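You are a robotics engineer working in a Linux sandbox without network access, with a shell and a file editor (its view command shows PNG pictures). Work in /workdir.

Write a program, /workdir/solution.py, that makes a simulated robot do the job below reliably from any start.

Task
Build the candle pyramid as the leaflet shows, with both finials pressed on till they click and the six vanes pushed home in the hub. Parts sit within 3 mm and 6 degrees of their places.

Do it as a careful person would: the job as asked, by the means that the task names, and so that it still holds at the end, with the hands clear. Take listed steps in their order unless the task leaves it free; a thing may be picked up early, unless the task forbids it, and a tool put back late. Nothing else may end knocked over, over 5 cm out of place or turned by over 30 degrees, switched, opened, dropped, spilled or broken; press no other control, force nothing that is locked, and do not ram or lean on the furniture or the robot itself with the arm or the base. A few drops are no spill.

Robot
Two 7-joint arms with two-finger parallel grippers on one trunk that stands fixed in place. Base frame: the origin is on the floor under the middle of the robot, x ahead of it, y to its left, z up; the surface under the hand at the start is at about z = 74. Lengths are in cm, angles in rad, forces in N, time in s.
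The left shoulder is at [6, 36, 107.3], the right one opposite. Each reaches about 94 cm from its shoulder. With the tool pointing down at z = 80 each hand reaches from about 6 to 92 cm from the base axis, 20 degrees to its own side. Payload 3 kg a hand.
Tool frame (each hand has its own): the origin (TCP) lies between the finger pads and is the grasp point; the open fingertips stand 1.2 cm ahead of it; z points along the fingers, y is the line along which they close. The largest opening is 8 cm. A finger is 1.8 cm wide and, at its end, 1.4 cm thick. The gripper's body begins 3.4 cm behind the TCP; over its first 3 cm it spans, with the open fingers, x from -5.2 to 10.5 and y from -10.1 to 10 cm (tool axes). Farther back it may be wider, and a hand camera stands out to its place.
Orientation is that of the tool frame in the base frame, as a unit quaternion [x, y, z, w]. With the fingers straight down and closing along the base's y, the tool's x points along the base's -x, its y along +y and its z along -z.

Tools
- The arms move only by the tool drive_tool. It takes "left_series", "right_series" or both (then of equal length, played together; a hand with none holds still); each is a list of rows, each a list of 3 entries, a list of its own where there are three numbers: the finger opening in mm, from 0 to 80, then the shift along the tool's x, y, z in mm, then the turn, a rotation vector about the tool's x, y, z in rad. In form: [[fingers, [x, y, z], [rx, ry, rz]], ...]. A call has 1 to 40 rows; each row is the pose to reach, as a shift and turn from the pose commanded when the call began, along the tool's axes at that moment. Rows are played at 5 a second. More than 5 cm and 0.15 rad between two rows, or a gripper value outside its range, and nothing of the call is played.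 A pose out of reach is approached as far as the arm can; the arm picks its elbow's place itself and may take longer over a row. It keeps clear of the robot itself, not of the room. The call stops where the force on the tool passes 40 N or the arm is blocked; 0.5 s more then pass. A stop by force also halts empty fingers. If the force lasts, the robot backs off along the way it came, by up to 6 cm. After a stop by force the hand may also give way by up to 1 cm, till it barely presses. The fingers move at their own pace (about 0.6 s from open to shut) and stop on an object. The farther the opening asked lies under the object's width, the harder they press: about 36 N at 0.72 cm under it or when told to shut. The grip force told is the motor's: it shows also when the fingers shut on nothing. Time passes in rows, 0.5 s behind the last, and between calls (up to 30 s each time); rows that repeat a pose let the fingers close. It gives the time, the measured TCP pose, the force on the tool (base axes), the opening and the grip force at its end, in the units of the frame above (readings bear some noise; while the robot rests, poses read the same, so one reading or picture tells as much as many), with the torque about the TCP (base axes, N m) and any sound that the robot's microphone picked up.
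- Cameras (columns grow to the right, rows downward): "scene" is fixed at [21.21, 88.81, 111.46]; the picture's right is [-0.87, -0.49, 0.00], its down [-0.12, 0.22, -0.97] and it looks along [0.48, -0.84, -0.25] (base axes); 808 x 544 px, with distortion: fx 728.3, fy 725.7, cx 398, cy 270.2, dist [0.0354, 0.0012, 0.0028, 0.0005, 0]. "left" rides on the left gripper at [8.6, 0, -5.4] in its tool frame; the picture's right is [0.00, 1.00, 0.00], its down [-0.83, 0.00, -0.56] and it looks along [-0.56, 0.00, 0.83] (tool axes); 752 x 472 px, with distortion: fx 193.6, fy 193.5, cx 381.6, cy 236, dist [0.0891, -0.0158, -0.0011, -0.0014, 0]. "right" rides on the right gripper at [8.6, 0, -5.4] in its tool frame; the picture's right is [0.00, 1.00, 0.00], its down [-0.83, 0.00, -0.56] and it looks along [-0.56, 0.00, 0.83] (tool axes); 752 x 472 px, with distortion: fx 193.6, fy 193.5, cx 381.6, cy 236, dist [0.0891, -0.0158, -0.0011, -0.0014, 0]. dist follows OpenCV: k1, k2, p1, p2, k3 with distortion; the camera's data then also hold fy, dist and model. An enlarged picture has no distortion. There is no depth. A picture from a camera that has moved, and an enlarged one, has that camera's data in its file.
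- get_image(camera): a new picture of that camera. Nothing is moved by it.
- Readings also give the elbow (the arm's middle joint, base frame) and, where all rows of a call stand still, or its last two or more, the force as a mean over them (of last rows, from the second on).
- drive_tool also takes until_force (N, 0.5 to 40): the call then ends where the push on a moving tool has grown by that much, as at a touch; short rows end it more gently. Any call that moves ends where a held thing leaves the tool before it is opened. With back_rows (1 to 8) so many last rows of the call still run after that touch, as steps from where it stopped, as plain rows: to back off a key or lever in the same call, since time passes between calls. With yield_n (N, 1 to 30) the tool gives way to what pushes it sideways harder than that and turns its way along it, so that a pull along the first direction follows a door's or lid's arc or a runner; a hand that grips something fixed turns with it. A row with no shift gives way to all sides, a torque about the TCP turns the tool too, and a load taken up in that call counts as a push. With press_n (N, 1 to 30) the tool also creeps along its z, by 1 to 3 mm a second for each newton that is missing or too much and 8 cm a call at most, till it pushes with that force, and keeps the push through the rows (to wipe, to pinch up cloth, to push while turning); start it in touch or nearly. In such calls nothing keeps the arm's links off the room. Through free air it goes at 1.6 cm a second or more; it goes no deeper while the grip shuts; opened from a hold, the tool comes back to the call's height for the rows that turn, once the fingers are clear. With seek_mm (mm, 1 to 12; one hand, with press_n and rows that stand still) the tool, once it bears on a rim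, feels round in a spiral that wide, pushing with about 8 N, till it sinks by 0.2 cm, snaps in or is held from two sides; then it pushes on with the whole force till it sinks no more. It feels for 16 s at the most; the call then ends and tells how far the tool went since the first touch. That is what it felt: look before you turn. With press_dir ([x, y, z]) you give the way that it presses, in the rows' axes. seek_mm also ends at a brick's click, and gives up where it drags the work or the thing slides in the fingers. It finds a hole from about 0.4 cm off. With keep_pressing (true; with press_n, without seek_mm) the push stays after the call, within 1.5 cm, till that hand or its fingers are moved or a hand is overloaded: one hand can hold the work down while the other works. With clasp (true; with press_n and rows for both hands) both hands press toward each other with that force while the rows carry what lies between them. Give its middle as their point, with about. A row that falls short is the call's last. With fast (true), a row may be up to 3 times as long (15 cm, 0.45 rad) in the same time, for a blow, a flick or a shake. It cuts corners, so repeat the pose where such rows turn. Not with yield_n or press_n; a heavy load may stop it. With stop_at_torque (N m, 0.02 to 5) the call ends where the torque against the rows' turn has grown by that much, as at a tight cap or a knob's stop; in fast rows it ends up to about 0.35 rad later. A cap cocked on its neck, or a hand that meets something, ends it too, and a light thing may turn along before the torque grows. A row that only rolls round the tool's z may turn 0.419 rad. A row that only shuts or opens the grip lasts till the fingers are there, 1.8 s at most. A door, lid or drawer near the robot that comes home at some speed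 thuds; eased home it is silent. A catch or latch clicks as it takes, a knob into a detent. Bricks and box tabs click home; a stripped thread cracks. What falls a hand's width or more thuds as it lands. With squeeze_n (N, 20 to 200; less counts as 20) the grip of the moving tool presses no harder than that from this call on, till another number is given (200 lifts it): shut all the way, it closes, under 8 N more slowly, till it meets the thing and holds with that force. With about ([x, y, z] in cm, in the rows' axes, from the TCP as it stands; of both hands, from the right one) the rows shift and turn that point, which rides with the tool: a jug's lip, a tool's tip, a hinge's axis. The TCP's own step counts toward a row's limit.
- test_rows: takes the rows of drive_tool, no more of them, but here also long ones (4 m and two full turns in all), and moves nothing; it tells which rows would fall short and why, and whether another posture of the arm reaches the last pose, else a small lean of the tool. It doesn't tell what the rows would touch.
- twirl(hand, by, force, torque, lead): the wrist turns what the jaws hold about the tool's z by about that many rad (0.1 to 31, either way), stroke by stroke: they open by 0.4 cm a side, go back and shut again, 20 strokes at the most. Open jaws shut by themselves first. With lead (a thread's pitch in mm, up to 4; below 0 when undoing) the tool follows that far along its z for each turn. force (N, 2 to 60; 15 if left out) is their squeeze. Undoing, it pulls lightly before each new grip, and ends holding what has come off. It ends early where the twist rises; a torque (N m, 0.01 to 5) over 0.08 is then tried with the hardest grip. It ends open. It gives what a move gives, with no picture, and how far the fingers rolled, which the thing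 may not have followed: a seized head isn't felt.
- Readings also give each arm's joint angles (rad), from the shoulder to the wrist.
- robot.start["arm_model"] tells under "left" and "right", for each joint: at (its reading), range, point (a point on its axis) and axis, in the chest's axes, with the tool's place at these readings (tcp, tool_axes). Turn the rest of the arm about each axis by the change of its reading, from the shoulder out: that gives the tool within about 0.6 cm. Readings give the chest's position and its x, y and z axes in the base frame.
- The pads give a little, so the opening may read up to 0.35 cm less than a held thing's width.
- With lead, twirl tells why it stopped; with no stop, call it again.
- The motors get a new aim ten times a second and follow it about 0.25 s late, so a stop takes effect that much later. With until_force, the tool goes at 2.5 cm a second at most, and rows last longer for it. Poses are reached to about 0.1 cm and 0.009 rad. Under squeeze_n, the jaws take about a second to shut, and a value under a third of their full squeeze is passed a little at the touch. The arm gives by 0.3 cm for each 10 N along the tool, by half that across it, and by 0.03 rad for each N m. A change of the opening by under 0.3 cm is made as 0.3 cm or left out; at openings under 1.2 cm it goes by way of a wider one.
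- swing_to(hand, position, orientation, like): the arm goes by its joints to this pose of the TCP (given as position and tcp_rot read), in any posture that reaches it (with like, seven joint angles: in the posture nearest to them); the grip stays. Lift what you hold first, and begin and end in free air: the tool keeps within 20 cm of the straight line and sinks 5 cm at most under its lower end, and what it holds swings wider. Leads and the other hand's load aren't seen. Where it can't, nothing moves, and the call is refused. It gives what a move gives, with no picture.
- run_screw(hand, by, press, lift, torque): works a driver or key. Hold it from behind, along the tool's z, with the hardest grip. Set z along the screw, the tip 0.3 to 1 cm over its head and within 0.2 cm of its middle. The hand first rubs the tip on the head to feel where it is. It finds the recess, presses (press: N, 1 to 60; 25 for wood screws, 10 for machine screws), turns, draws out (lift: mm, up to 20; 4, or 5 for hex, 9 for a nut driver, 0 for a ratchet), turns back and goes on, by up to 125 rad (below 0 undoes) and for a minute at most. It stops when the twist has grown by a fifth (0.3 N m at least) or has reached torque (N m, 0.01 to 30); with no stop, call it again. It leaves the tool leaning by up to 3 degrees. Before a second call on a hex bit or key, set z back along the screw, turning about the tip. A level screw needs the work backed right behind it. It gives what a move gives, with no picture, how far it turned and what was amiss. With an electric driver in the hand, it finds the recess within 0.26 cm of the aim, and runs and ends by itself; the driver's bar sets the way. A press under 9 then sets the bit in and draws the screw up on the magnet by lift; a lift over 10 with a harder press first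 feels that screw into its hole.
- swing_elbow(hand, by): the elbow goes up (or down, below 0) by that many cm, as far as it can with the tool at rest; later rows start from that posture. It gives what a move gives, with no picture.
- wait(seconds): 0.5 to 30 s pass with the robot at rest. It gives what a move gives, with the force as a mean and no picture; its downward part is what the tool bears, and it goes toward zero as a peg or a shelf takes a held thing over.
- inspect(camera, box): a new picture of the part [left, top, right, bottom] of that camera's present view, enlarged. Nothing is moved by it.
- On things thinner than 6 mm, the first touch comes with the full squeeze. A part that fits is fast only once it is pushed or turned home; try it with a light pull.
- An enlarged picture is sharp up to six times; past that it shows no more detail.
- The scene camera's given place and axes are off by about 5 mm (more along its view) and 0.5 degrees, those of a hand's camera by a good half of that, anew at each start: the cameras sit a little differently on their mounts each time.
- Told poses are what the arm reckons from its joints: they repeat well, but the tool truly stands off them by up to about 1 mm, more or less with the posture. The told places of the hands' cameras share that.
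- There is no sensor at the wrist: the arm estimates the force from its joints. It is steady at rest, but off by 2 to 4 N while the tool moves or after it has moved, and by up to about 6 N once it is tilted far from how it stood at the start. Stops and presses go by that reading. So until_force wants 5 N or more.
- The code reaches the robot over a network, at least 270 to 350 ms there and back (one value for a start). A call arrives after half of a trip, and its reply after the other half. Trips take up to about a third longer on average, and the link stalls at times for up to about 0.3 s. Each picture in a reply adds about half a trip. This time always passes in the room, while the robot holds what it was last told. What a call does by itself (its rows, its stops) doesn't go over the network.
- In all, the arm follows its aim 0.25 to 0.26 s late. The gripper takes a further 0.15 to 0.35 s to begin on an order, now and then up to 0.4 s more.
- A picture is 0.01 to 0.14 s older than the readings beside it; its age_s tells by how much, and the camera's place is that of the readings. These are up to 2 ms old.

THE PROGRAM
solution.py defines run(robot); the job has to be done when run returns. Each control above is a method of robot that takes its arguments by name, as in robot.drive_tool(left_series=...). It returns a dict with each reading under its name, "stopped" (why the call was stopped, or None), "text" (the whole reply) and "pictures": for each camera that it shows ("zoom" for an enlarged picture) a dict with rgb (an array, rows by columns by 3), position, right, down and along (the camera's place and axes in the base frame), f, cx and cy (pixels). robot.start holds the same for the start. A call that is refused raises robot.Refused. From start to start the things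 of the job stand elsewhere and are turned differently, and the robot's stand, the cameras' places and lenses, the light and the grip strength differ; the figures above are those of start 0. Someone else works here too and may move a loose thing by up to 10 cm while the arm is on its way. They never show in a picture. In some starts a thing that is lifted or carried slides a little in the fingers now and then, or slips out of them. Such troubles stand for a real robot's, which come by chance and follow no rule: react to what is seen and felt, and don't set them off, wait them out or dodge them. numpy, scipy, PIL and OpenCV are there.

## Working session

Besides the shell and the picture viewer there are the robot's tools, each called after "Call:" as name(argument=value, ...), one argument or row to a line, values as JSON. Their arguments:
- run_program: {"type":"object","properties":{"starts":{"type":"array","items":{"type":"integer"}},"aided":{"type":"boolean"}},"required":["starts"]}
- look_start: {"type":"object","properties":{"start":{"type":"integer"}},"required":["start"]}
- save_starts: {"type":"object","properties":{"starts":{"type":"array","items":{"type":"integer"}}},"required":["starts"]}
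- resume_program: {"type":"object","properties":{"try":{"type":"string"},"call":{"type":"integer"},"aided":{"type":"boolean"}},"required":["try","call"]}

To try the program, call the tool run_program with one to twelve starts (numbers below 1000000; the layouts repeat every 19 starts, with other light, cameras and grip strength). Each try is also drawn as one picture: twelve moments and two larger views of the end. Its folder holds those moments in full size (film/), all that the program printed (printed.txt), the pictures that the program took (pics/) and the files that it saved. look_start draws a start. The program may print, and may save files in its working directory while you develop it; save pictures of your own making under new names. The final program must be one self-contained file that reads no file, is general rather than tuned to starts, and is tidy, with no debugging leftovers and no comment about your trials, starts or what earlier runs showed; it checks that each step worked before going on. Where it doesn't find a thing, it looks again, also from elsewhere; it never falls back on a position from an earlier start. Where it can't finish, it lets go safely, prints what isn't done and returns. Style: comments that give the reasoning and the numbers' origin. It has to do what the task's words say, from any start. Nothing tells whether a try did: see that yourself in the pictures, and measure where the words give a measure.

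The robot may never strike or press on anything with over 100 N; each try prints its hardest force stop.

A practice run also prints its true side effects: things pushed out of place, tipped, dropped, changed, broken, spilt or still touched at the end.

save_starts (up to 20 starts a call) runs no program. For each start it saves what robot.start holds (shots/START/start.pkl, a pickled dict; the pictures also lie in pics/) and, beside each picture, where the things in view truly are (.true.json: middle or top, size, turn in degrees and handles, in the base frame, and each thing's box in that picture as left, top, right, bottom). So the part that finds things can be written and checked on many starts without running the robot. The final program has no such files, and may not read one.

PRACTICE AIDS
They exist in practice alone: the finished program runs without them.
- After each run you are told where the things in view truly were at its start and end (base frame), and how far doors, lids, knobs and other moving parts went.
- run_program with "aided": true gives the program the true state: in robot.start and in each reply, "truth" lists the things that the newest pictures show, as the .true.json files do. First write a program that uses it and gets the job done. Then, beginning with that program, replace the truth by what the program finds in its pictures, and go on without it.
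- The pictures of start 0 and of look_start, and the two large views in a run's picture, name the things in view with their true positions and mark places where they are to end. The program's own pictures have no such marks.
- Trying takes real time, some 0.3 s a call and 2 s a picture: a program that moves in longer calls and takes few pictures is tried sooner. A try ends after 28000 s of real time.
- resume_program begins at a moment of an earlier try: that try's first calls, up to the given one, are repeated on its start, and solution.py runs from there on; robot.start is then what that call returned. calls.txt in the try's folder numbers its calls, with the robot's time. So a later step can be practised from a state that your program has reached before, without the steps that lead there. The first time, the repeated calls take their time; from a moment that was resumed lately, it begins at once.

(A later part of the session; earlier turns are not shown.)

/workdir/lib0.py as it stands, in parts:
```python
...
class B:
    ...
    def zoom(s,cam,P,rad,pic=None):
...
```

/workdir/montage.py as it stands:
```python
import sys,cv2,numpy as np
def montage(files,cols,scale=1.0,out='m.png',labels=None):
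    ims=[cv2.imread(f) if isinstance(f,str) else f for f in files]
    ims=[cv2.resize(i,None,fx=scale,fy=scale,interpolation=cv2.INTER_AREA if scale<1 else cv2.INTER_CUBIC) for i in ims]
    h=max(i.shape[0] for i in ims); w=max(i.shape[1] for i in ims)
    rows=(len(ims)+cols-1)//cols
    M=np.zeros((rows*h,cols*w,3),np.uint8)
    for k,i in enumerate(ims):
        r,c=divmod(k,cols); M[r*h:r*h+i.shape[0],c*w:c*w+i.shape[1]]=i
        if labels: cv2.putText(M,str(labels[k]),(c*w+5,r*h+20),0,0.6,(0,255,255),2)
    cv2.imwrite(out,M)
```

```bash
cd /workdir; grep -n -v -E " (seat|load|miss|gap) " runs/019_start3/dev.txt | cut -c1-190 | sed -n 1,140p
```

```text
1:4 calibrate 0.99
2:9 calibrate 0.98
3:66 look #1 candle 0.91 [0.01 0.07 0.  ] [ 0.3  0.  -0. ]
4:74 look #2 candle 0.94 [-0.01  0.11  0.02] [-0.   0.1  0. ]
5:82 look #3 candle 0.93 [-0.    0.09 -0.  ] [0.  0.1 0. ]
6:90 look #4 tree 0.92 [-0.02  0.11  0.03] [-0.1  0.   0. ]
7:102 look #5 finial 0.64 [ 0.08  0.   -0.01] [-0.  0. -0.]
8:114 look #6 finial 0.97 [0.05 0.08 0.03] [ 0.1 -0.   0. ]
9:114 survey []
10:114 plan base [51.7 -0.5 76.2] 2.5 left [4.76 5.67 3.75] pitch -0  -> [47. -1.]
11:125 look #7 base 0.94 [-0.03  0.01 -0.02] [ 0.1 -0.   0. ]
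15:141 look #10 base 0.93 [ 0.04  0.03 -0.02] [0.  0.1 0.5]
16:141 plan turntable [73.4  8.  82.4] 2.9 left [ 0.   0.  14.5] pitch -0  
17:148 look #11 turntable 0.86 [-0.04  0.02 -0.  ] [ 0.  -0.1  0.3]
26:168 down -0.00 None [0. 0. 0.] [-0.  1.  0.]
27:170 press 8 {} None [-1.  1.  7.] [-0.  1.  0.]
28:171 short 0.19
30:174 gauge #18 turntable 0.86 [-0.05 -0.01 -0.06] [-0.1  0.4  1. ]
31:174 plan tree [48.9 37.9 76.8] 4.1 left [-0.07  0.03  3.94] pitch 15  
32:183 look #19 tree 0.92 [-0.01  0.06  0.02] [-0.1 -0.1  0. ]
44:206 down 0.00 None [-0.  0.  1.] [-1.  1. -0.]
45:208 press 8 {} None [-2.  2.  8.] [-0.  1. -0.]
46:209 short 0.22
48:212 gauge #28 tree 0.91 [ 0.08 -0.    0.13] [-0.2 -0.   0. ]
49:212 plan tree [84.3 12.5 76.8] 7.2 left [-0.07  0.03  4.79] pitch 15  
50:232 look #29 tree 0.95 [0.04 0.07 0.03] [-0.2 -0.2  0. ]
59:252 down 0.00 None [-1. -1.  0.] [-0.  2. -0.]
60:254 press 8 {} None [-2. -0.  8.] [-0.  2. -0.]
61:255 short 0.02
63:258 gauge #36 tree 0.94 [ 0.06 -0.06  0.13] [ 0.1 -0.6  0. ]
64:258 plan tree [81.1 38.1 76.8] 6.7 left [0.04 0.07 3.94] pitch 15  
65:275 look #37 tree 0.89 [ 0.01 -0.01 -0.01] [ 0.  0. -0.]
74:293 down 0.00 None [-2. -1.  1.] [-0.  1.  1.]
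75:296 press 8 {} None [-0. -1.  8.] [-0.  1.  1.]
76:297 short -0.03
78:300 gauge #44 tree 0.91 [-0.01 -0.08  0.15] [-0.2  0.2 -0. ]
79:300 align turntable 1.17
80:300 plan candle [56.4 18.  77.7] 2.1 left [-0.  -0.   4.3] pitch -0  
81:306 look #45 candle 0.96 [-0.04 -0.01  0.01] [-0.   0.2  0. ]
93:328 down -0.00 None [-1. -0.  0.] [-0.  1. -1.]
94:330 press 8 {} None [-2.  1.  8.] [-0.  1. -1.]
95:331 short -0.10
97:334 gauge #54 candle 0.98 [ 0.04  0.01 -0.13] [-0.4  0.8 -0. ]
98:334 plan candle [56.4 23.  77.7] 2.3 left [-0.   0.   4.3] pitch -0  
99:341 look #55 candle 0.95 [-0.03  0.03  0.01] [-0.   0.1  0. ]
111:363 down 0.00 None [-2.  1.  0.] [0. 2. 0.]
112:365 press 8 {} None [-4.  4. 10.] [0. 2. 0.]
113:366 short 0.01
115:369 gauge #64 candle 0.97 [-0.04  0.08  0.1 ] [-0.2  0.1 -0. ]
116:369 plan candle [56.4 28.  77.7] 4.2 left [-0.08  0.    4.29] pitch 15  
117:385 look #65 candle 0.95 [ 0.02 -0.01  0.05] [ 0.1  0.  -0. ]
126:406 down 0.00 None [-1.  0. -1.] [-0.  2.  2.]
127:408 press 8 {} None [-4.  4.  9.] [-0.  2.  2.]
128:409 short -0.01
130:412 gauge #72 candle 0.92 [ 0.05  0.02 -0.12] [ 0.1 -1.3  0. ]
131:412 plan candle [56.4 32.9 77.7] 2.3 left [-0.   0.   4.3] pitch -0  
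132:420 look #73 candle 0.76 [-0.02  0.09  0.05] [0.  0.1 0. ]
141:438 down 0.00 None [-1. -1.  2.] [0. 3. 2.]
142:441 press 8 {} None [-3.  1. 10.] [0. 3. 2.]
143:442 short -0.05
145:445 gauge #80 candle 0.97 [0.   0.04 0.15] [ 0.1 -1.7 -0. ]
146:445 plan post [73.5 29.9 82.6] 2.2 left [-0.  -0.  11.5] pitch -0  
147:455 look #81 post 0.91 [-0.02  0.11 -0.01] [ 0. -0.  0.]
156:471 down 0.00 None [-1.  2.  0.] [0. 3. 1.]
157:474 press 8 {} None [-0.  1.  8.] [0. 3. 1.]
158:475 short -0.00
160:478 gauge #88 post 0.85 [ 0.03 -0.01 -0.02] [ 0.1 -0.1  0. ]
161:478 plan post [73.5 34.9 82.6] 2.7 left [-0.  -0.  11.5] pitch -0  
162:483 look #89 post 0.88 [ 0.02  0.09 -0.01] [ 0.  -0.1  0. ]
171:500 down 0.00 None [-0.  0.  1.] [-1.  3.  0.]
172:502 press 8 {} None [-1.  1.  9.] [-0.  3.  0.]
173:504 short -0.00
175:507 gauge #96 post 0.93 [-0.06 -0.06 -0.11] [-0.2  0.7  0. ]
176:507 plan crossbar [ 72.7 -29.5  74.7] 6.8 right [ 2.8  -0.    1.35] pitch -0  
177:519 look #97 crossbar 0.94 [0.03 0.02 0.03] [0.  0.3 0.3]
189:538 down 0.00 None [-1.  1.  0.] [1. 2. 0.]
190:540 press 8 {} None [-1.  1.  0.] [0. 2. 7.]
191:541 short 0.14
193:544 gauge #106 crossbar 0.93 [0.03 0.01 0.05] [ 0.4 -0.3  0. ]
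194:544 plan finial [71.4 -5.1 75. ] 6.6 right [-0.  -0.   1.7] pitch -0  
195:555 look #107 finial 0.97 [ 0.   -0.02 -0.02] [ 0.  0. -0.]
207:571 down 0.00 None [-0.  1. -0.] [-0.  1.  6.]
208:573 press 8 {} None [-0.  1. -0.] [-1.  1.  8.]
209:574 short 0.36
210:578 press 28 {} None [-0.  1. -0.] [-2. -0. 28.]
211:580 short -0.32
213:584 gauge #116 finial 0.99 [-0.03 -0.07  0.29] [ 0.3 -0.1  0. ]
215:597 gauge #118 turntable 0.80 [-0.02 -0.02  0.06] [-0.2  0.1 -0.4]
216:597 gauge #119 tree 0.90 [ 0.06 -0.03  0.02] [ 0.1 -0.1  0. ]
217:597 gauge #120 tree 0.94 [ 0.02 -0.06  0.02] [-0.1  0.  -0. ]
218:597 gauge #121 tree 0.93 [-0.01 -0.08  0.  ] [ 0.1 -0.2 -0. ]
219:597 gauge #122 candle 0.94 [-0.02 -0.    0.01] [-0.4  0.   0. ]
220:597 gauge #123 candle 0.94 [-0.02 -0.03  0.  ] [-0. -0. -0.]
221:597 gauge #124 candle 0.94 [-0.01  0.02 -0.02] [0.3 0.1 0. ]
222:597 gauge #125 candle 0.97 [ 0.02  0.01 -0.01] [-0.3 -0.1  0. ]
223:597 gauge #126 post 0.91 [ 0.01 -0.    0.  ] [ 0.1  0.2 -0. ]
224:597 gauge #127 post 0.86 [-0.01  0.   -0.06] [-0.1  0.   0. ]
225:597 gauge #128 crossbar 0.84 [ 0.01 -0.   -0.01] [0.2 0.1 0.2]
226:597 gauge #129 finial 0.97 [-0.02 -0.02  0.27] [ 0.2 -0.3 -0. ]
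227:597 plan finial [45.9 -7.8 89.4] 3.9 left [0.  0.  1.7] pitch -0  
228:607 look #130 finial 0.96 [ 0.02 -0.13 -0.03] [-0.2  0.   0. ]
237:620 down 0.18 None [-1.  0.  4.] [ 0.  1. -0.]
238:622 press 8 {} None [-1.  0.  9.] [ 0.  1. -0.]
239:623 short 0.17
240:626 HEARD snap
241:626 press 28 {} None [-2. -1. 28.] [ 0.  1. -0.] heard: snap
242:628 FORCE drive_tool drive<press<push_in<insert<bring None [-1. -0. 15.] [0. 1. 0.]
243:629 short 0.04
245:633 SETBACK the post is not where it was
247:693 gauge #138 turntable 0.80 [-0.02 -0.01  0.06] [-0.   0.1  0. ]
248:693 gauge #139 tree 0.86 [ 0.06 -0.03  0.03] [ 0.1 -0.1  0. ]
249:693 gauge #140 tree 0.95 [ 0.02 -0.07  0.02] [-0.2 -0.  -0. ]
250:693 gauge #141 tree 0.92 [-0.02 -0.08  0.01] [-0.  -0.1  0. ]
251:693 gauge #142 candle 0.96 [-0.02  0.01  0.01] [-0.3 -0.  -0. ]
252:693 gauge #143 candle 0.94 [-0.01 -0.03  0.  ] [ 0.  -0.1  0. ]
253:693 gauge #144 candle 0.89 [-0.01  0.03 -0.04] [ 0.5  0.  -0. ]
254:693 gauge #145 candle 0.98 [ 0.02  0.02 -0.01] [-0.1 -0.1 -0. ]
255:693 gauge #146 post 0.92 [ 0.01 -0.   -0.  ] [ 0.1  0.1 -0. ]
256:693 gauge #147 post 0.87 [-0.01 -0.   -0.05] [-0.1 -0.1 -0. ]
257:693 gauge #148 crossbar 0.84 [ 0.01 -0.02 -0.  ] [ 0.3  0.1 -0. ]
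258:693 survey []
259:693 plan finial [46.  -7.9 89.2] 3.9 right [-0.  -0.   1.7] pitch -0  
260:699 look #149 finial 0.97 [0.05 0.1  0.11] [-0.3  0.1  0. ]
264:708 SETBACK the post is not where it was
266:743 gauge #153 turntable 0.81 [0.   0.01 0.05] [0.  0.1 0.1]
267:743 gauge #154 tree 0.89 [0.05 0.   0.  ] [ 0.1 -0.   0. ]
268:743 gauge #155 tree 0.91 [ 0.01 -0.07 -0.02] [ 0.1 -0.1  0. ]
269:743 gauge #156 tree 0.90 [-0.02 -0.06  0.02] [ 0.2 -0.2  0. ]
270:743 gauge #157 candle 0.89 [-0.    0.01 -0.03] [-0.1 -0.2 -0. ]
271:743 gauge #158 candle 0.95 [ 0.   -0.03 -0.02] [ 0.  -0.2  0. ]
272:743 gauge #159 candle 0.96 [-0.03  0.   -0.02] [ 0.1  0.1 -0. ]
273:743 gauge #160 candle 0.97 [ 0.    0.01 -0.05] [-0.3  0.   0. ]
274:743 gauge #161 post 0.89 [ 0.01  0.   -0.04] [-0.  0. -0.]
275:743 gauge #162 post 0.08 [-0.04 -0.08 -0.18] [-1.3  1.4  0. ]
276:743 gauge #163 crossbar 0.15 [ 0.04 -0.02  0.02] [ 0.7 -0.4 -0.2]
277:743 survey [('post', 1), ('crossbar', 1)]
278:752 HEARD pop
279:752 STOP swing_to sweep<travel<bring<set_down<step stopped (right hand): the force on the tool passed its limit at 93 N (the r [0. 0. 1.] [0. 2. 0.] heard: pop stopped (right hand): the 
280:752 SETBACK the right arm was stopped on its way (stopped (right hand): the force on the tool passed its limit at 93 N (the readings are from after the stop); the commanded pose is now t
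282:783 gauge #165 turntable 0.80 [0.   0.01 0.05] [ 0.   0.1 -0.5]
```

```bash
cd /workdir; ls runs/019_start1/pics | sed -n 1,50p | tr '\n' ' '; python3 - <<'E'
from PIL import Image
ims=[Image.open(f).convert('RGB') for f in ['runs/019_start1/film/03_111s.png','runs/019_start1/film/04_140s.png','runs/019_start1/o010.jpg','runs/019_start1/o007.jpg']]
print([i.size for i in ims])
W=700;H=450
m=Image.new('RGB',(2*W,2*H))
for k,i in enumerate(ims): m.paste(i.resize((W,H)),((k%2)*W,(k//2)*H))
m.save('tmp/m.png')
E
```

```text
000_left.json 000_left.png 000_right.json 000_right.png 000_scene.json 000_scene.png 003_zoom.json 003_zoom.png 004_zoom.json 004_zoom.png 008_zoom.json 008_zoom.png 009_zoom.json 009_zoom.png 011_zoom.json 011_zoom.png 014_zoom.json 014_zoom.png 016_zoom.json 016_zoom.png 019_zoom.json 019_zoom.png 021_zoom.json 021_zoom.png 025_zoom.json 025_zoom.png 027_zoom.json 027_zoom.png 030_zoom.json 030_zoom.png 033_zoom.json 033_zoom.png 035_zoom.json 035_zoom.png 039_zoom.json 039_zoom.png 042_zoom.json 042_zoom.png 044_zoom.json 044_zoom.png 047_zoom.json 047_zoom.png 049_zoom.json 049_zoom.png 052_zoom.json 052_zoom.png 056_zoom.json 056_zoom.png 060_zoom.json 060_zoom.png [(640, 400), (640, 400), (752, 472), (752, 472)]
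```

View /workdir/tmp/m.png

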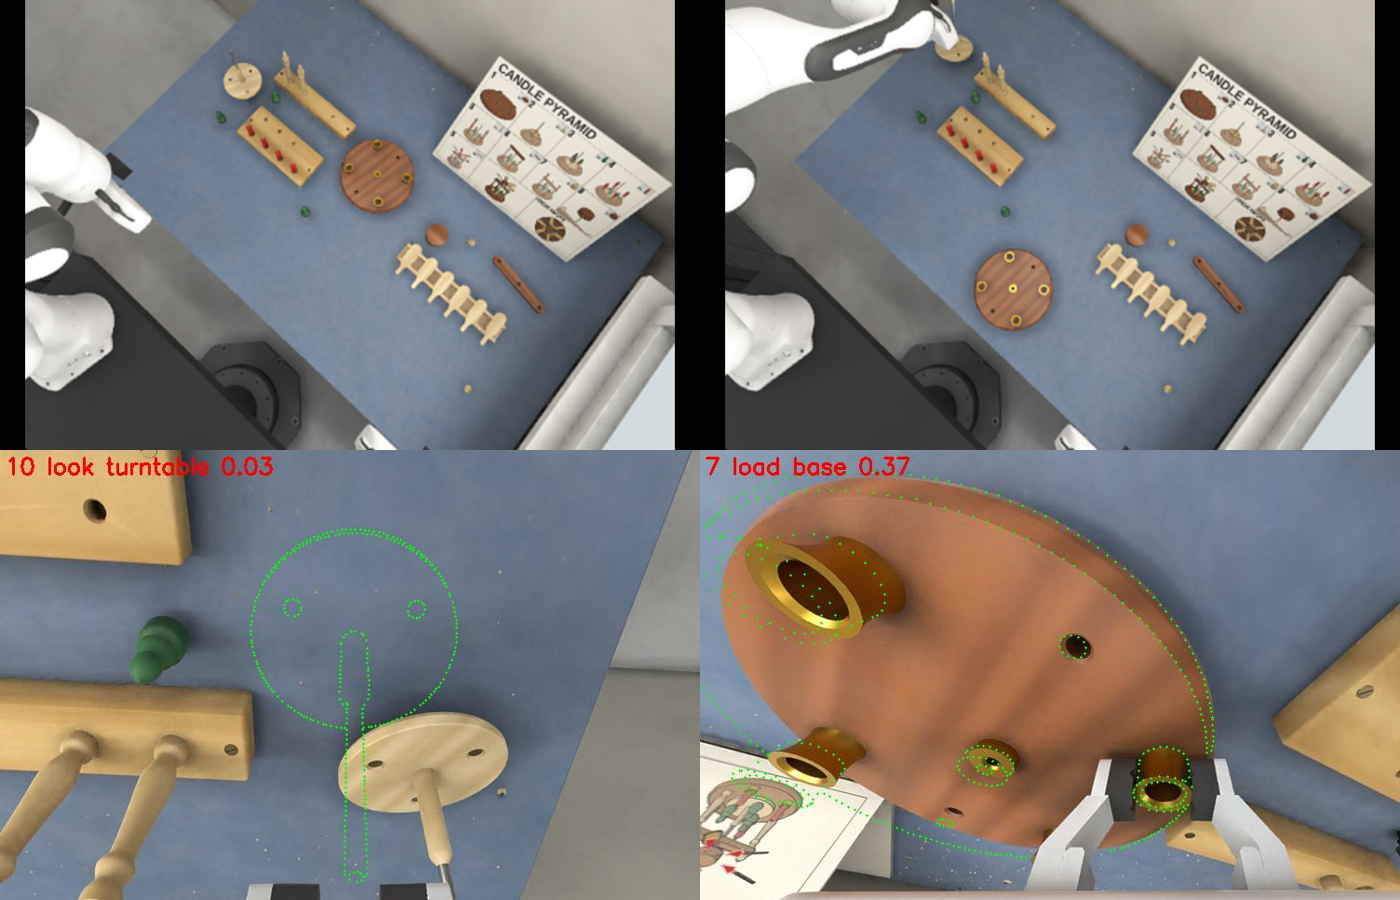

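```bash
cd /workdir; sed -n 189,266p runs/019_start3/dev.txt | grep -v gauge | cut -c1-120 | sed -n 1,60p; python3 - <<'E'
from PIL import Image
import glob
fs=['runs/019_start1/pics/%03d_zoom.png'%k for k in (73,75,77,79,81)]+['runs/019_start1/o016.jpg']
import os
fs=[f for f in fs if os.path.exists(f)]
print(fs, sorted(glob.glob('runs/019_start1/pics/*.png'))[22:34])
W=600;H=376
m=Image.new('RGB',(3*W,2*H))
for k,f in enumerate(fs): m.paste(Image.open(f).convert('RGB').resize((W,H)),((k%3)*W,(k//3)*H))
m.save('tmp/m.png')
E
```

```text
538 down 0.00 None [-1.  1.  0.] [1. 2. 0.]
540 press 8 {} None [-1.  1.  0.] [0. 2. 7.]
541 short 0.14
544 seat #105 base 0.93 [-0.01 -0.02 -0.01] [-0. -0. -0.]
544 plan finial [71.4 -5.1 75. ] 6.6 right [-0.  -0.   1.7] pitch -0  
555 look #107 finial 0.97 [ 0.   -0.02 -0.02] [ 0.  0. -0.]
560 gap 1.68 1.75 25.20
562 load #108 finial 0.96 [-0.01  0.    0.03] [0.1 0.5 0. ]
565 seat #109 post 0.85 [ 0.06 -0.04  0.01] [-0.7 -0.   0. ]
565 load #110 finial 0.97 [-0. -0.  0.] [ 0.1  0.2 -0. ]
565 miss [ 0.07  0.15 -1.72] [-0.6  0.1  0.3]
567 seat #111 post 0.89 [-0.03 -0.01 -0.  ] [-0.1  0.   0. ]
567 load #112 finial 0.93 [-0.03 -0.    0.02] [-0.1  0.6  0. ]
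567 miss [-0.05 -0.1   0.03] [ 0.5 -0.4 -0.2]
568 seat #113 post 0.89 [ 0.   -0.03  0.  ] [-0.1  0.   0. ]
568 load #114 finial 0.94 [-0.01  0.    0.  ] [-0.   0.2  0. ]
568 miss [0.05 0.01 0.03] [-0.   0.1 -0.2]
571 down 0.00 None [-0.  1. -0.] [-0.  1.  6.]
573 press 8 {} None [-0.  1. -0.] [-1.  1.  8.]
574 short 0.36
578 press 28 {} None [-0.  1. -0.] [-2. -0. 28.]
580 short -0.32
584 seat #115 post 0.89 [ 0.04 -0.   -0.01] [-0.1  0.   0. ]
597 seat #117 base 0.95 [-0.06  0.02 -0.02] [ 0.1  0.1 -0. ]
597 plan finial [45.9 -7.8 89.4] 3.9 left [0.  0.  1.7] pitch -0  
607 look #130 finial 0.96 [ 0.02 -0.13 -0.03] [-0.2  0.   0. ]
612 gap 1.65 1.75 26.10
613 load #131 finial 1.00 [-0.01  0.    0.09] [ 0.   0.2 -0. ]
616 seat #132 post 0.94 [-0.   -0.03  0.04] [ 0.2 -0.1 -0. ]
616 load #133 finial 1.00 [-0.03 -0.01  0.02] [-0.   0.3  0. ]
616 miss [-0.02 -0.07 -1.62] [-0.3  0.2 -0.3]
617 seat #134 post 0.89 [ 0.01  0.   -0.  ] [-0.1  0.1  0. ]
617 load #135 finial 0.99 [ 0.01 -0.   -0.  ] [ 0.   0.1 -0. ]
617 miss [ 0.02  0.01 -0.02] [0.2 0.  0.2]
620 down 0.18 None [-1.  0.  4.] [ 0.  1. -0.]
622 press 8 {} None [-1.  0.  9.] [ 0.  1. -0.]
623 short 0.17
626 HEARD snap
626 press 28 {} None [-2. -1. 28.] [ 0.  1. -0.] heard: snap
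628 FORCE drive_tool drive<press<push_in<insert<bring None [-1. -0. 15.] [0. 1. 0.]
629 short 0.04
633 seat #136 post 0.00 [0. 0. 0.] [0. 0. 0.]
633 SETBACK the post is not where it was
693 seat #137 base 0.94 [0.   0.01 0.02] [0.  0.1 0.1]
693 survey []
693 plan finial [46.  -7.9 89.2] 3.9 right [-0.  -0.   1.7] pitch -0  
699 look #149 finial 0.97 [0.05 0.1  0.11] [-0.3  0.1  0. ]
704 gap 1.62 1.75 26.00
705 load #150 finial 0.98 [ 0.02  0.   -0.  ] [ 0. -0.  0.]
708 seat #151 post 0.32 [0.1  0.14 0.  ] [-0.4 -0.   0. ]
708 SETBACK the post is not where it was
743 seat #152 base 0.99 [-0.07 -0.07  0.04] [-0.   0.1 -0.1]
['runs/019_start1/pics/077_zoom.png', 'runs/019_start1/pics/079_zoom.png', 'runs/019_start1/o016.jpg'] ['runs/019_start1/pics/052_zoom.png', 'runs/019_start1/pics/056_zoom.png', 'runs/019_start1/pics/060_zoom.png', 'runs/019_start1/pics/062_zoom.png', 'runs/019_start1/pics/065_zoom.png', 'runs/019_start1/pics/071_zoom.png', 'runs/019_start1/pics/077_zoom.png', 'runs/019_start1/pics/079_zoom.png', 'runs/019_start1/pics/084_zoom.png', 'runs/019_start1/pics/089_zoom.png', 'runs/019_start1/pics/091_zoom.png', 'runs/019_start1/pics/094_zoom.png']
```

View /workdir/tmp/m.png

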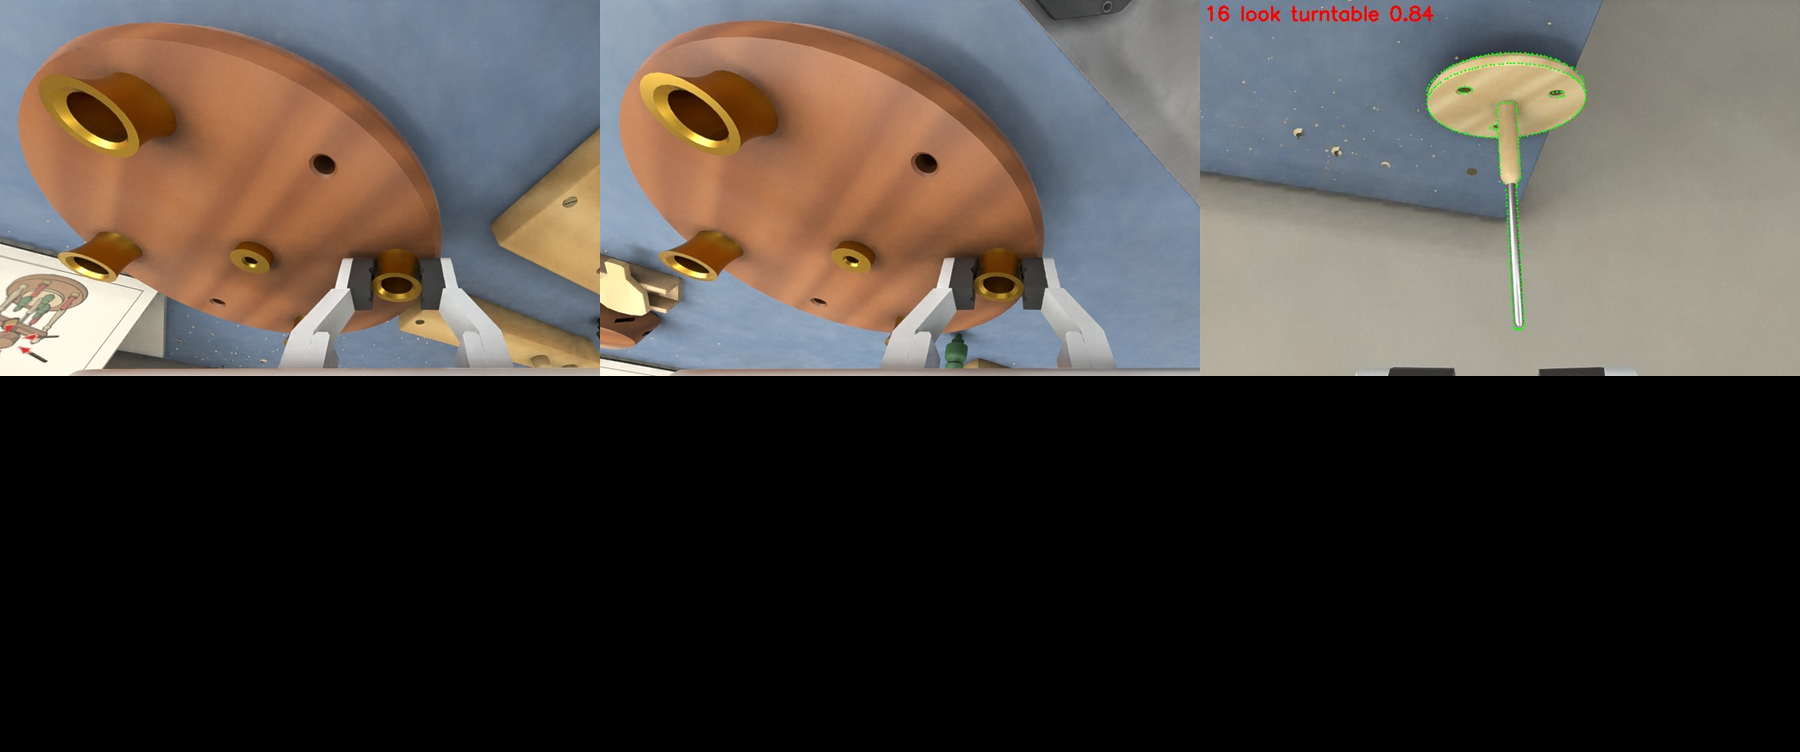

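```bash
cd /workdir; export OMP_NUM_THREADS=1; python3 - <<'E'
import pickle, numpy as np, json, glob
np.set_printoptions(precision=2,suppress=True)
for n in (10,13):
    d=pickle.load(open(f'runs/019_start1/o{n:03d}.pkl','rb')); print(n,d['part'][0],d['part'][1][:3,3],d['part'][1][:3,2])
for f in sorted(glob.glob('runs/019_start1/pics/*zoom.json'))[19:40]:
    j=json.load(open(f)); print(f[-14:], {k:(np.round(v,1) if not isinstance(v,str) else v) for k,v in j.items() if k in('position','f','time','age_s')})
E
python3 - <<'E'
from PIL import Image
import glob
fs=sorted(glob.glob('runs/019_start1/pics/*zoom.png'))
fs=[f for f in fs if 88<=int(f.split('/')[-1][:3])<=110][:6]
print(fs)
W=600;H=376
m=Image.new('RGB',(3*W,2*H))
for k,f in enumerate(fs): m.paste(Image.open(f).convert('RGB').resize((W,H)),((k%3)*W,(k//3)*H))
m.save('tmp/m.png')
E
```

```text
10 turntable [75.33 49.55 74.  ] [0. 0. 1.]
13 turntable [87.11 55.1  73.68] [0.3  0.11 0.95]
/052_zoom.json {'position': array([58.9, 21. , 94.8]), 'f': np.float64(1158.7), 'age_s': np.float64(0.0)}
/056_zoom.json {'position': array([ 48.5, -32.1,  86.7]), 'f': np.float64(1174.6), 'age_s': np.float64(0.0)}
/060_zoom.json {'position': array([ 52.7, -44. ,  91.3]), 'f': np.float64(1165.9), 'age_s': np.float64(0.0)}
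/062_zoom.json {'position': array([ 75.5, -16.9,  89.3]), 'f': np.float64(1159.9), 'age_s': np.float64(0.0)}
/065_zoom.json {'position': array([ 77.9, -29.5,  89.3]), 'f': np.float64(1159.9), 'age_s': np.float64(0.0)}
/071_zoom.json {'position': array([68.2,  8.2, 88.2]), 'f': np.float64(336.4), 'age_s': np.float64(0.0)}
/077_zoom.json {'position': array([68.2,  8.2, 85.5]), 'f': np.float64(278.0), 'age_s': np.float64(0.0)}
/079_zoom.json {'position': array([36.6,  0.1, 85.2]), 'f': np.float64(279.6), 'age_s': np.float64(0.0)}
/084_zoom.json {'position': array([36.6,  0.2, 87.1]), 'f': np.float64(321.5), 'age_s': np.float64(0.0)}
/089_zoom.json {'position': array([66.8, 48.9, 99. ]), 'f': np.float64(541.1), 'age_s': np.float64(0.0)}
/091_zoom.json {'position': array([ 27.2,  13.3, 111.4]), 'f': np.float64(208.2), 'age_s': np.float64(0.0)}
/094_zoom.json {'position': array([ 48.5,  -9.5, 111.4]), 'f': np.float64(208.2), 'age_s': np.float64(0.0)}
/096_zoom.json {'position': array([ 55.2,  13.3, 110.3]), 'f': np.float64(208.2), 'age_s': np.float64(0.0)}
/098_zoom.json {'position': array([ 49. ,  27. , 111.4]), 'f': np.float64(208.2), 'age_s': np.float64(0.0)}
/101_zoom.json {'position': array([ 60.5,  11.2, 111.4]), 'f': np.float64(208.2), 'age_s': np.float64(0.0)}
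/105_zoom.json {'position': array([ 27.2, -13.3, 111.5]), 'f': np.float64(208.2), 'age_s': np.float64(0.0)}
/107_zoom.json {'position': array([ 48.5,   9.6, 111.4]), 'f': np.float64(208.2), 'age_s': np.float64(0.0)}
/110_zoom.json {'position': array([ 55.1, -13.3, 110.4]), 'f': np.float64(208.2), 'age_s': np.float64(0.0)}
/112_zoom.json {'position': array([ 48.8, -27. , 111.4]), 'f': np.float64(208.2), 'age_s': np.float64(0.1)}
/114_zoom.json {'position': array([ 60.4, -11.3, 111.4]), 'f': np.float64(208.2), 'age_s': np.float64(0.0)}
/117_zoom.json {'position': array([ 25.4,   3.6, 105.7]), 'f': np.float64(647.0), 'age_s': np.float64(0.0)}
['runs/019_start1/pics/089_zoom.png', 'runs/019_start1/pics/091_zoom.png', 'runs/019_start1/pics/094_zoom.png', 'runs/019_start1/pics/096_zoom.png', 'runs/019_start1/pics/098_zoom.png', 'runs/019_start1/pics/101_zoom.png']
```

View /workdir/tmp/m.png

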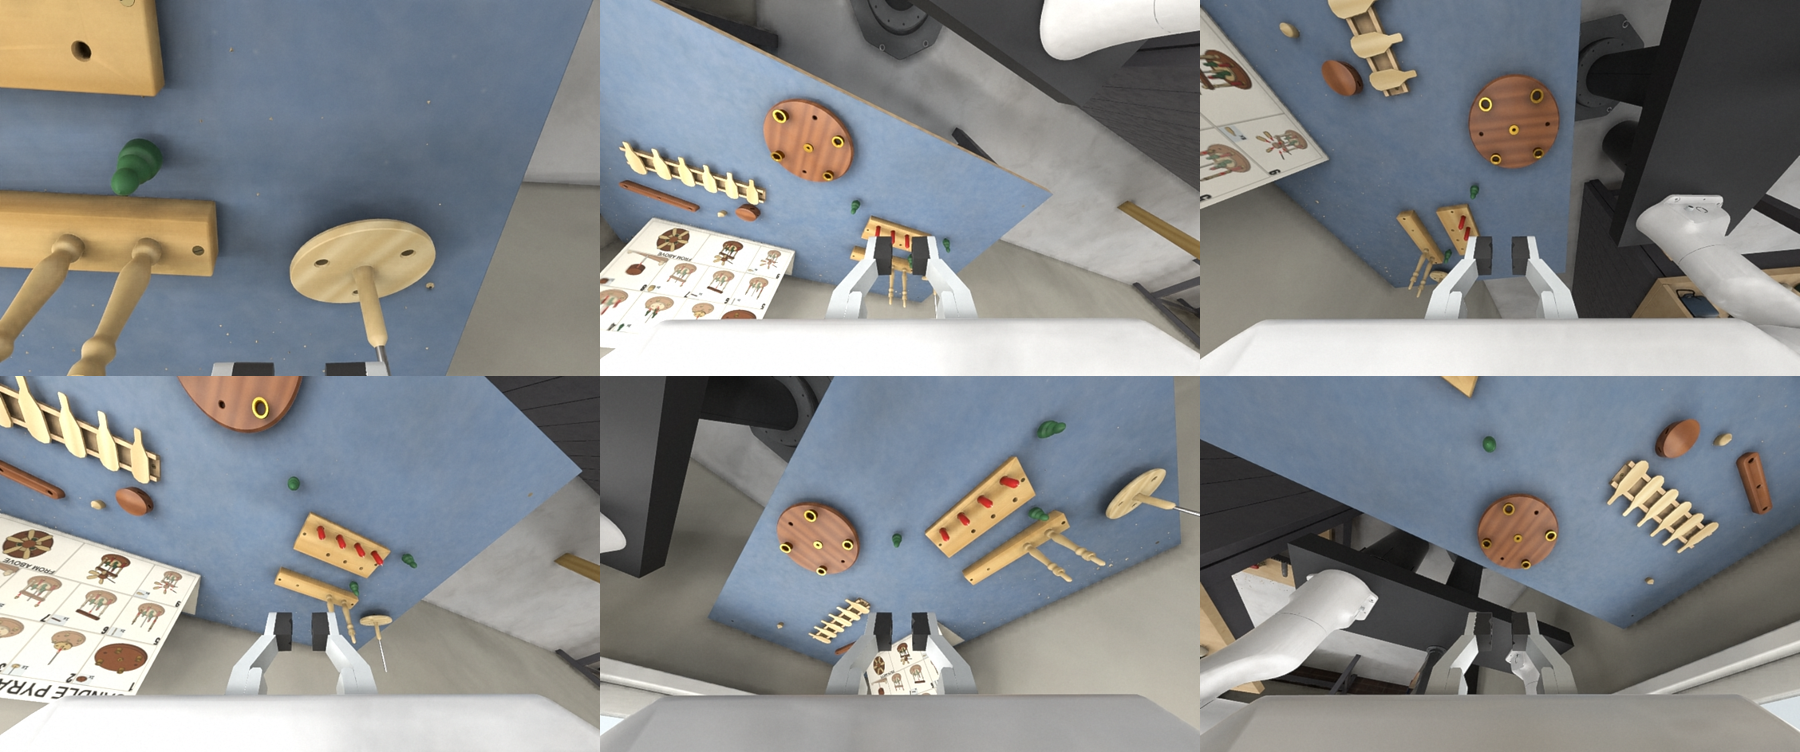

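```bash
cd /workdir; export OMP_NUM_THREADS=1; cat dev.py | head -40; sed -n 1,200p src/d_view.py
```

```text
import pickle, json, glob, os, time, sys
os.chdir('/workdir')
for _f in sorted(glob.glob('/workdir/src/*.py')):
    exec(compile(open(_f).read(),_f,'exec'))
from montage import montage
def note(kind,*a):
    if kind=='merit': a[0].merit=a[1]
np.set_printoptions(precision=3,suppress=True,linewidth=200)
def campose(p):
    u,_,vt=np.linalg.svd(np.c_[p['right'],p['down'],p['along']]); return frame(p['position'],u@vt)
NOM=frame((8.6,0,-5.4),np.c_[Y,unit([-.8275,0,-.5615]),unit([-.5615,0,.8275])])
def load_run(d):
    L=pickle.load(open(d+'/log.pkl','rb')); files=sorted(glob.glob(d+'/pics/*_zoom.png')); out=[]; st={}
    for n,k,r in L:
        st.update(r)
        if n=='inspect':
            f=files[len(out)]; p=dict(r['pictures']['zoom']); p['rgb']=cv2.imread(f)[...,::-1].copy(); h=k['camera']
            o=dict(file=f,pic=p,hand=h,told=campose(p),truth=st.get('truth'))
            for g in HANDS:
                if g+'_position' in st: o[g]=frame(st[g+'_position'],Rotation.from_quat(st[g+'_tcp_rot']).as_matrix()); o[g+'gap']=st[g+'_finger_gap']; o[g+'q']=np.array(st[g+'_joint angles'])
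            if h in o: o['tool']=o[h]; o['gap']=o[h+'gap']
            out.append(o)
    return out
def handmask(v,tool,gap):
    m=np.zeros(v.blind.shape,np.uint8)
    for s in (1,-1):
        g=gap/2
        for pts in ([(x,s*y,z) for x in(-1,1) for y in (g-.05,g+1.55) for z in (-.6,1.3)],[(x,s*y,z) for x in(-1.15,1.15) for y,z in ((g+.8,-.5),(g+1.6,-.5),(g+2.8,-2.3),(g+2.8,-3.5),(g+.9,-3.5))],[(x,s*y,z) for x in(-1.95,1.95) for y in (0,10) for z in (-3.3,-6)]):
            cv2.fillConvexPoly(m,cv2.convexHull(v.project(apply(tool,pts))[0].clip(-2e4,2e4).astype(np.int32)),1)
    return m>0
def overlay(v,things,others=(),k=1,crop=None,found=True,reach=0.1):
    im=cv2.resize(v.rgb[...,::-1],None,fx=k,fy=k,interpolation=cv2.INTER_CUBIC); allp=[]
    for t in things:
        P,n,uv,c=v.match(t,reach,others); px=v.project(apply(t.pose,P))[0]; allp.append(px)
        for pts,col in (((uv[c>.2],(0,0,255)),) if found else ())+((px,(0,255,0)),):
            q=np.round((pts+.5)*k-.5).astype(int); ok=(q>=0).all(1)&(q[:,0]<im.shape[1])&(q[:,1]<im.shape[0]); im[q[ok,1],q[ok,0]]=col
    if crop and len(np.vstack(allp)):
        a=np.vstack(allp)*k; lo=(a.min(0)-crop).clip(0).astype(int); hi=(a.max(0)+crop).astype(int); im=im[lo[1]:hi[1],lo[0]:hi[0]]
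    return im
def irls(blocks,x,x0,sig,scale,iters=4,grain=None):


# ---------------------------------------------------------------- fitting models to pictures

class View:
    """An undistorted picture and the pose of the camera that took it."""

    def __init__(self, picture, pose):
        self.rgb, self.pose = np.asarray(picture["rgb"]), pose
        self.f, self.centre = picture["f"], np.array([picture["cx"], picture["cy"]], float)
        self.height, self.width = self.rgb.shape[:2]
        self.blind = np.zeros((self.height, self.width), bool)  # where the robot is in the way
        self.hands = []  # the same for a close picture: the grippers as they stood
        # The root evens out contrast between light and shade; the blur takes the grain away.
        self.tones = cv2.GaussianBlur(np.sqrt(self.rgb.astype(np.float32) / 255), (0, 0), 0.8)

    @property
    def eye(self):
        return self.pose[:3, 3]

    def project(self, points):
        local = (points - self.eye) @ self.pose[:3, :3]
        depth = np.maximum(local[..., 2], 1e-3)
        return self.centre + self.f * local[..., :2] / depth[..., None], depth

    def cells(self, pixels):
        """Row and column indices of pixels, and which of them are in plain view."""
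        u, v = np.moveaxis(np.round(pixels).clip(-1, 1e4).astype(int), -1, 0)
        index = v.clip(0, self.height - 1), u.clip(0, self.width - 1)
        inside = (u > 1) & (u < self.width - 2) & (v > 1) & (v < self.height - 2)
        return index, inside & ~self.blind[index]

    def across(self, points, tangents):
        """Directions in the picture that stand square on these edges."""
        along = self.project(points + 0.01 * tangents)[0] - self.project(points)[0]
        return unit(along)[..., ::-1] * (1, -1)

    def lines(self, thing, others):
        """Indices of those edge points of a thing that nothing hides, a few pixels apart."""
        model = thing.model
        shown = model.lines(apply(inverse(thing.pose), self.eye))
        pixels, _ = self.project(apply(thing.pose, model.points[shown]))
        seen = self.cells(pixels)[1]
        shown = shown[seen][thinned(pixels[seen], 2.5)]
        shown = shown[::len(shown) // 700 + 1]
        for other in [thing] * bool(model.solids) + [o for o in others if o is not thing] + self.hands:
            # A mark may lie a little under its face, so it is tested from 0.3 cm above.
            raised = model.points[shown] + 0.3 * model.left[shown] * model.mark[shown, None]
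            shown = shown[~other.hides(apply(thing.pose, raised), self.eye)]
        return shown

    def match(self, thing, reach, others):
        """Looks for the thing's edges, up to reach (cm) across where its pose puts them.

        Gives the model's points, the normals and the pixels found, and how clear each edge was.
        """
        model, shown = thing.model, self.lines(thing, others)
        if not len(shown):
            return np.zeros((0, 3)), np.zeros((0, 2)), np.zeros((0, 2)), np.zeros(0)
        points = apply(thing.pose, model.points[shown])
        pixels, depth = self.project(points)
        normals = self.across(points, model.tangents[shown] @ thing.pose[:3, :3].T)
        along = normals[:, ::-1] * (-1, 1)
        span = max(reach * self.f / np.median(depth), 2.0)
        step = max(0.5, span / 40)
        offsets = step * np.arange(-int(span / step) - 3, int(span / step) + 4)
        strip = 0
        for aside in (-1.2, 0, 1.2):  # a mean along the edge tells it from grain
            grid = ((pixels + aside * along)[:, None] + offsets[:, None] * normals[:, None])
            grid = grid.astype(np.float32)
            strip = strip + cv2.remap(self.tones, grid[..., 0], grid[..., 1], cv2.INTER_CUBIC,
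                                      borderMode=cv2.BORDER_REPLICATE) / 3
        slope = norm(strip[:, 4:] - strip[:, :-4])
        before, peak, after = slope[:, :-2], slope[:, 1:-1], slope[:, 2:]
        offsets = offsets[3:-3]
        merit = peak * ((peak >= before) & (peak > after)) * np.exp(-(offsets / span) ** 2)
        rows, best = np.arange(len(shown)), merit.argmax(1)
        before, peak, after = before[rows, best], peak[rows, best], after[rows, best]
        between = 0.5 * (before - after) / np.minimum(before - 2 * peak + after, -1e-6)
        found = pixels + (offsets[best] + step * between.clip(-1, 1))[:, None] * normals
        # Grain makes slopes of about 0.01; an edge of 0.06 is beyond doubt.
        clarity = ((peak - 0.015) / 0.045).clip(0, 1) * (merit[rows, best] > 0)
        return model.points[shown], normals, found, clarity * self.cells(found)[1]


def fit(thing, views, spread, reach, others=(), pivot=None):
    """Moves a thing till its edges lie on those of the views; gives the share of them that do.

    spread says how far the present pose may be off along and about (degrees) the axes of pivot,
    which by default are the base frame's, at the thing's origin.
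    """
    pivot = frame(thing.pose[:3, 3]) if pivot is None else pivot
    local, before = inverse(pivot) @ thing.pose, thing.pose
    prior = 1 / np.r_[spread[:3], np.radians(spread[3:])] ** 2
    total, share = np.zeros(6), 0.0
    for span in np.r_[np.geomspace(reach, 0.06, 3 + int(5 * reach)), 0.06]:
        matches = [view.match(thing, span, others) for view in views]
        clarity = np.concatenate([m[3] for m in matches])
        if clarity.sum() < 12:
            return 0.0
        for _ in range(4):
            misses, slopes, grains = [], [], []
            for view, (points, normals, found, _) in zip(views, matches):
                points = apply(thing.pose, points)
                pixels, depth = view.project(points)
                misses.append(((found - pixels) * normals).sum(1) * depth / view.f)
                across = np.c_[normals, -((pixels - view.centre) * normals).sum(1) / view.f]
                across = across @ view.pose[:3, :3].T @ pivot[:3, :3]
                slopes.append(np.c_[across, np.cross(apply(inverse(pivot), points) - total[:3], across)])
                grains.append(np.hypot(0.6 * depth / view.f, 0.015))  # of the picture and the model
            miss, slope, grain = np.concatenate(misses), np.vstack(slopes), np.concatenate(grains)
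            scale = np.maximum(grain, span / 3)
            weight = clarity / (1 + (miss / scale) ** 2) ** 2 / scale ** 2
            weight *= min(1, 60 / clarity.sum())  # neighbours on an edge err alike
            normal = slope.T @ (weight[:, None] * slope) + np.diag(prior)
            change = np.linalg.solve(normal, slope.T @ (weight * miss) - prior * total)
            spun = Rotation.from_rotvec(change[3:]) * Rotation.from_rotvec(total[3:])
            total = np.r_[total[:3] + change[:3], spun.as_rotvec()]
            thing.pose = pivot @ motion(total) @ local
        share = np.mean((clarity > 0.2) & (abs(miss) < 1.7 * grain))
    if not thing.model.period:  # its turn about its own axis does not show, so it stays as it was
        thing.pose = frame(thing.pose[:3, 3], (swing(before[:3, 2], thing.pose[:3, 2]) @ before)[:3, :3])
    return share


def scan(thing, views, poses, step, others=(), marks=False):
    """Gives a thing the one of these poses, about step (cm) apart, that has most edge under it."""
    model, poses = thing.model, np.array(poses)
    turns = poses[:, :3, :3].transpose(0, 2, 1)
    score = -1e-3 * norm(poses[:, :3, 3] - thing.pose[:3, 3])
    for view in views:
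        shown = np.flatnonzero(model.mark) if marks else view.lines(thing, others)
        shown = shown[::len(shown) // 150 + 1]
        if not len(shown):
            continue
        points = model.points[shown] @ turns + poses[:, None, :3, 3]
        pixels, depth = view.project(points)
        normals = view.across(points, model.tangents[shown] @ turns)
        blur = max(0.5 * step * view.f / np.median(depth), 0.7)
        soft = cv2.GaussianBlur(view.tones, (0, 0), min(blur, 20))
        ahead, seen = view.cells(pixels + 1.5 * blur * normals)
        behind, seen_too = view.cells(pixels - 1.5 * blur * normals)
        if marks:
            seen &= (model.left[shown] @ turns * unit(view.eye - points)).sum(-1) > 0.2
        contrast = norm(soft[ahead] - soft[behind]).clip(0, 0.15) - 0.03
        score = score + (contrast * (seen & seen_too)).mean(1)
    thing.pose = poses[score.argmax()]


def slide(thing, views, reach, step, others=(), pivot=np.eye(4)):
    """Tries a grid of shifts, up to reach along each axis of pivot."""
    grid = itertools.product(*(step * np.arange(-int(r / step), int(r / step) + 1) for r in reach))
    scan(thing, views, [frame(pivot[:3, :3] @ g) @ thing.pose for g in grid], step, others)


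def lean(thing, views, reach, centre, others=()):
    """Tries leaning a long thing about a point, by up to reach degrees to all sides."""
    length = norm(thing.skin - centre).max()
    steps = np.arange(-np.radians(reach), np.radians(reach), 0.5 / length)
    leans = [np.r_[0, 0, 0, thing.pose[:3, :2] @ pair] for pair in itertools.product(steps, steps)]
    scan(thing, views, [about(centre, motion(six)) @ thing.pose for six in leans], 0.5, others)


def spin(thing, views):
    """Finds how a round thing is turned about its axis, from its holes, cups or slots."""
    model = thing.model
    step = 0.15 / norm(model.points[model.mark, :2]).max()
    turns = np.arange(-model.period / 2, model.period / 2, np.degrees(step))
    scan(thing, views, [thing.pose @ turn(Z, a) for a in turns], 0.15, marks=True)
```

```bash
cd /workdir; cat src/c_parts.py; python3 - <<'E'
from PIL import Image
import glob
fs=sorted(glob.glob('runs/019_start1/film/*.png'))[3:11]
m=Image.new('RGB',(4*400,2*260))
for k,f in enumerate(fs): m.paste(Image.open(f).convert('RGB').crop((140,0,340,130)).resize((400,260)),((k%4)*400,(k//4)*260))
m.save('tmp/m.png')
E
```

```text
def slot_rim(slot):
    """The mouth of a slot, 1.05 by 0.35, on the hub's round side."""
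    corners = [(0, 0.525 * u, 0.175 * v) for u, v in
               ((1, 1), (0, 1), (-1, 1), (-1, -1), (0, -1), (1, -1), (1, 1))]
    rim = apply(slot, corners)
    outward = slot[:3, 0]
    return rim + outward * (HUB_RADIUS - norm(rim[:, :2]))[:, None], outward


# All sizes were measured by fitting these outlines to close pictures from several sides.
# A model's origin is under its lowest point, and its z points up as it stands in the pyramid.
CUPS = [turn(Z, a)[:3, 0] * 7.4 for a in (50, 130, 230, 310)]
POST_HOLES = [7 * X, -7 * X]
TREE_HOLES = [turn(Z, a)[:3, 0] * 3.35 for a in (0, 120, 240)]
HUB_RADIUS = 2.7
SLOTS = [turn(Z, a) @ shift(HUB_RADIUS, 0, 1.3) @ turn(Y, -8) @ turn(X, 30)  # x leads out of the mouth
         for a in range(0, 360, 60)]

BASE = Model(
    "base", "brown",
    [Solid([(0.6, 9.2), (0.95, 9.55), (1.8, 9.55), (2.4, 9.2)]), Solid([(2.4, 0.95), (2.9, 0.95)])]
    + [Solid([(2.4, 1.04), (3.64, 1.04), (3.76, 1.15), (3.8, 1.15)], frame(cup)) for cup in CUPS],
    [circle(cup + 3.8 * Z, 0.87) for cup in CUPS] + [circle(2.79 * Z, 0.31)]
    + [circle(hole + 2.28 * Z, 0.41) for hole in POST_HOLES], spacing=0.16, period=180)
TURNTABLE = Model(
    "turntable", "pale",
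    [Solid([(0, 0.19), (0.15, 0.3), (1.6, 0.3), (1.6, 0.9), (1.9, 0.9)]),
     Solid([(1.9, 4.8), (2.08, 5), (2.72, 5), (2.9, 4.8)]),
     Solid([(2.9, 0.61), (7.7, 0.61), (8.25, 0.3), (16.55, 0.3), (16.7, 0.19)])],
    [circle(hole + 2.78 * Z, 0.41) for hole in TREE_HOLES], period=120)
TREE = Model("tree", "green", [Solid([
    (0, 0.22), (0.22, 0.4), (0.68, 0.4), (0.68, 0.7), (1.1, 0.7), (1.29, 1.19), (2.3, 1.14),
    (2.79, 0.64), (2.99, 0.95), (3.39, 0.82), (3.97, 0.49), (4.17, 0.7), (4.66, 0.68),
    (5.26, 0.43), (5.6, 0.08)])])
CANDLE = Model("candle", "red", [Solid([(0, 0.57), (0.15, 0.69), (5.15, 0.69), (5.8, 0.3)])])
POST = Model("post", "pale", [Solid([
    (0, 0.27), (0.16, 0.4), (1.3, 0.4), (1.3, 0.85), (2.16, 0.85), (2.59, 0.55), (3.33, 0.71),
    (4.33, 0.91), (6.03, 0.75), (9.12, 0.52), (9.55, 0.72), (9.81, 0.8), (10.06, 0.74),
    (10.52, 0.54), (11.12, 0.8), (11.8, 0.8), (11.8, 0.4), (13.86, 0.4), (14.1, 0.22)])])
CROSSBAR = Model(
    "crossbar", "brown",
    [slab([(-8.3, 0.37), (-7.98, 0.88), (-7.4, 1.08), (7.4, 1.08), (7.98, 0.88), (8.3, 0.37)], 0, 1.35)],
    [circle(hole + 1.23 * Z, 0.42) for hole in POST_HOLES] + [circle(1.23 * Z, 0.34)], period=180)
FINIAL = Model("finial", "pale", [Solid([(0, 0.79), (0.26, 0.88), (1.19, 0.87), (2.02, 0.1)])])
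HUB = Model(
    "hub", "brown",
    [Solid([(0, 2.5), (0.2, HUB_RADIUS), (2.2, HUB_RADIUS), (2.4, 2.4), (2.6, 0.8), (3, 0.02)])],
    [slot_rim(slot) for slot in SLOTS], period=60)
VANE = Model("vane", "pale", [slab(  # the origin is at the tip of its tang
    [(0, 0.34), (0.25, 0.49), (2, 0.49), (4, 1.34), (7.8, 1.44), (8.6, 1.1), (9, 0.39)],
    -0.145, 0.145)], period=360)

# What the parts come on, and the leaflet on its prop: the hands have to keep clear of these.
CANDLE_RACK = Model("candle rack", "pale", [block(9.5, 22, 2)], spacing=0.2, period=180)
POST_RACK = Model("post rack", "pale", [block(4.5, 26, 2.75)], spacing=0.2, period=180)
RAILS = Model("vane rails", "pale",
              [block(0.8, 30, 1.2, -2), block(0.8, 30, 1.2, 2), block(3.2, 30, 0.3)],
              spacing=0.15, period=180)
LEAFLET = Model("leaflet", "white", [Solid([(0, 13.8), (26.6, 0.1)], thickness=42)], spacing=0.4,
                period=180)

FIXTURES = {CANDLE_RACK: CANDLE, POST_RACK: POST, RAILS: VANE, LEAFLET: None}  # and what each bears
KIT = {BASE: 1, TURNTABLE: 1, POST: 2, VANE: 6, CROSSBAR: 1, HUB: 1, TREE: 3, CANDLE: 4, FINIAL: 2}

# Tilts (about y) in which each part comes to rest, and the heights of what it may stand on:
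# the table, the bottom of a rack's hole or the rails.
RESTS = {
    TURNTABLE: [(0, 0), (22, 0), (0, 1.2), (22, 0.8), (109, 0)],
    TREE: [(0, 0), (103, 0)],
    CANDLE: [(0, 0.8), (0, 0), (90, 0)],
    POST: [(0, 1.5), (0, 0), (90, 0)],
    FINIAL: [(0, 0), (90, 0), (133, 0)],
    HUB: [(0, 0), (90, 0), (180, 0)],
    VANE: [(0, 1.2), (0, 0), (14, 0), (-14, 0)],
}
LEDGES = (2.4, 2, 1.2, 4.2)  # where else a fallen part may lie: base, candle rack, rails, turntable


def tilts(model):
    return list(dict.fromkeys(tilt for tilt, _ in RESTS.get(model, [(0, 0)])))


def resting(model, tilt, floor=0.0):
    """The pose of a model at rest at the origin of the table."""
    pose = turn(Y, tilt)
    lowest = 0 if tilt == 0 and model is not VANE else apply(pose, model.points)[:, 2].min()
    return shift(z=TABLE + floor - lowest) @ pose
```

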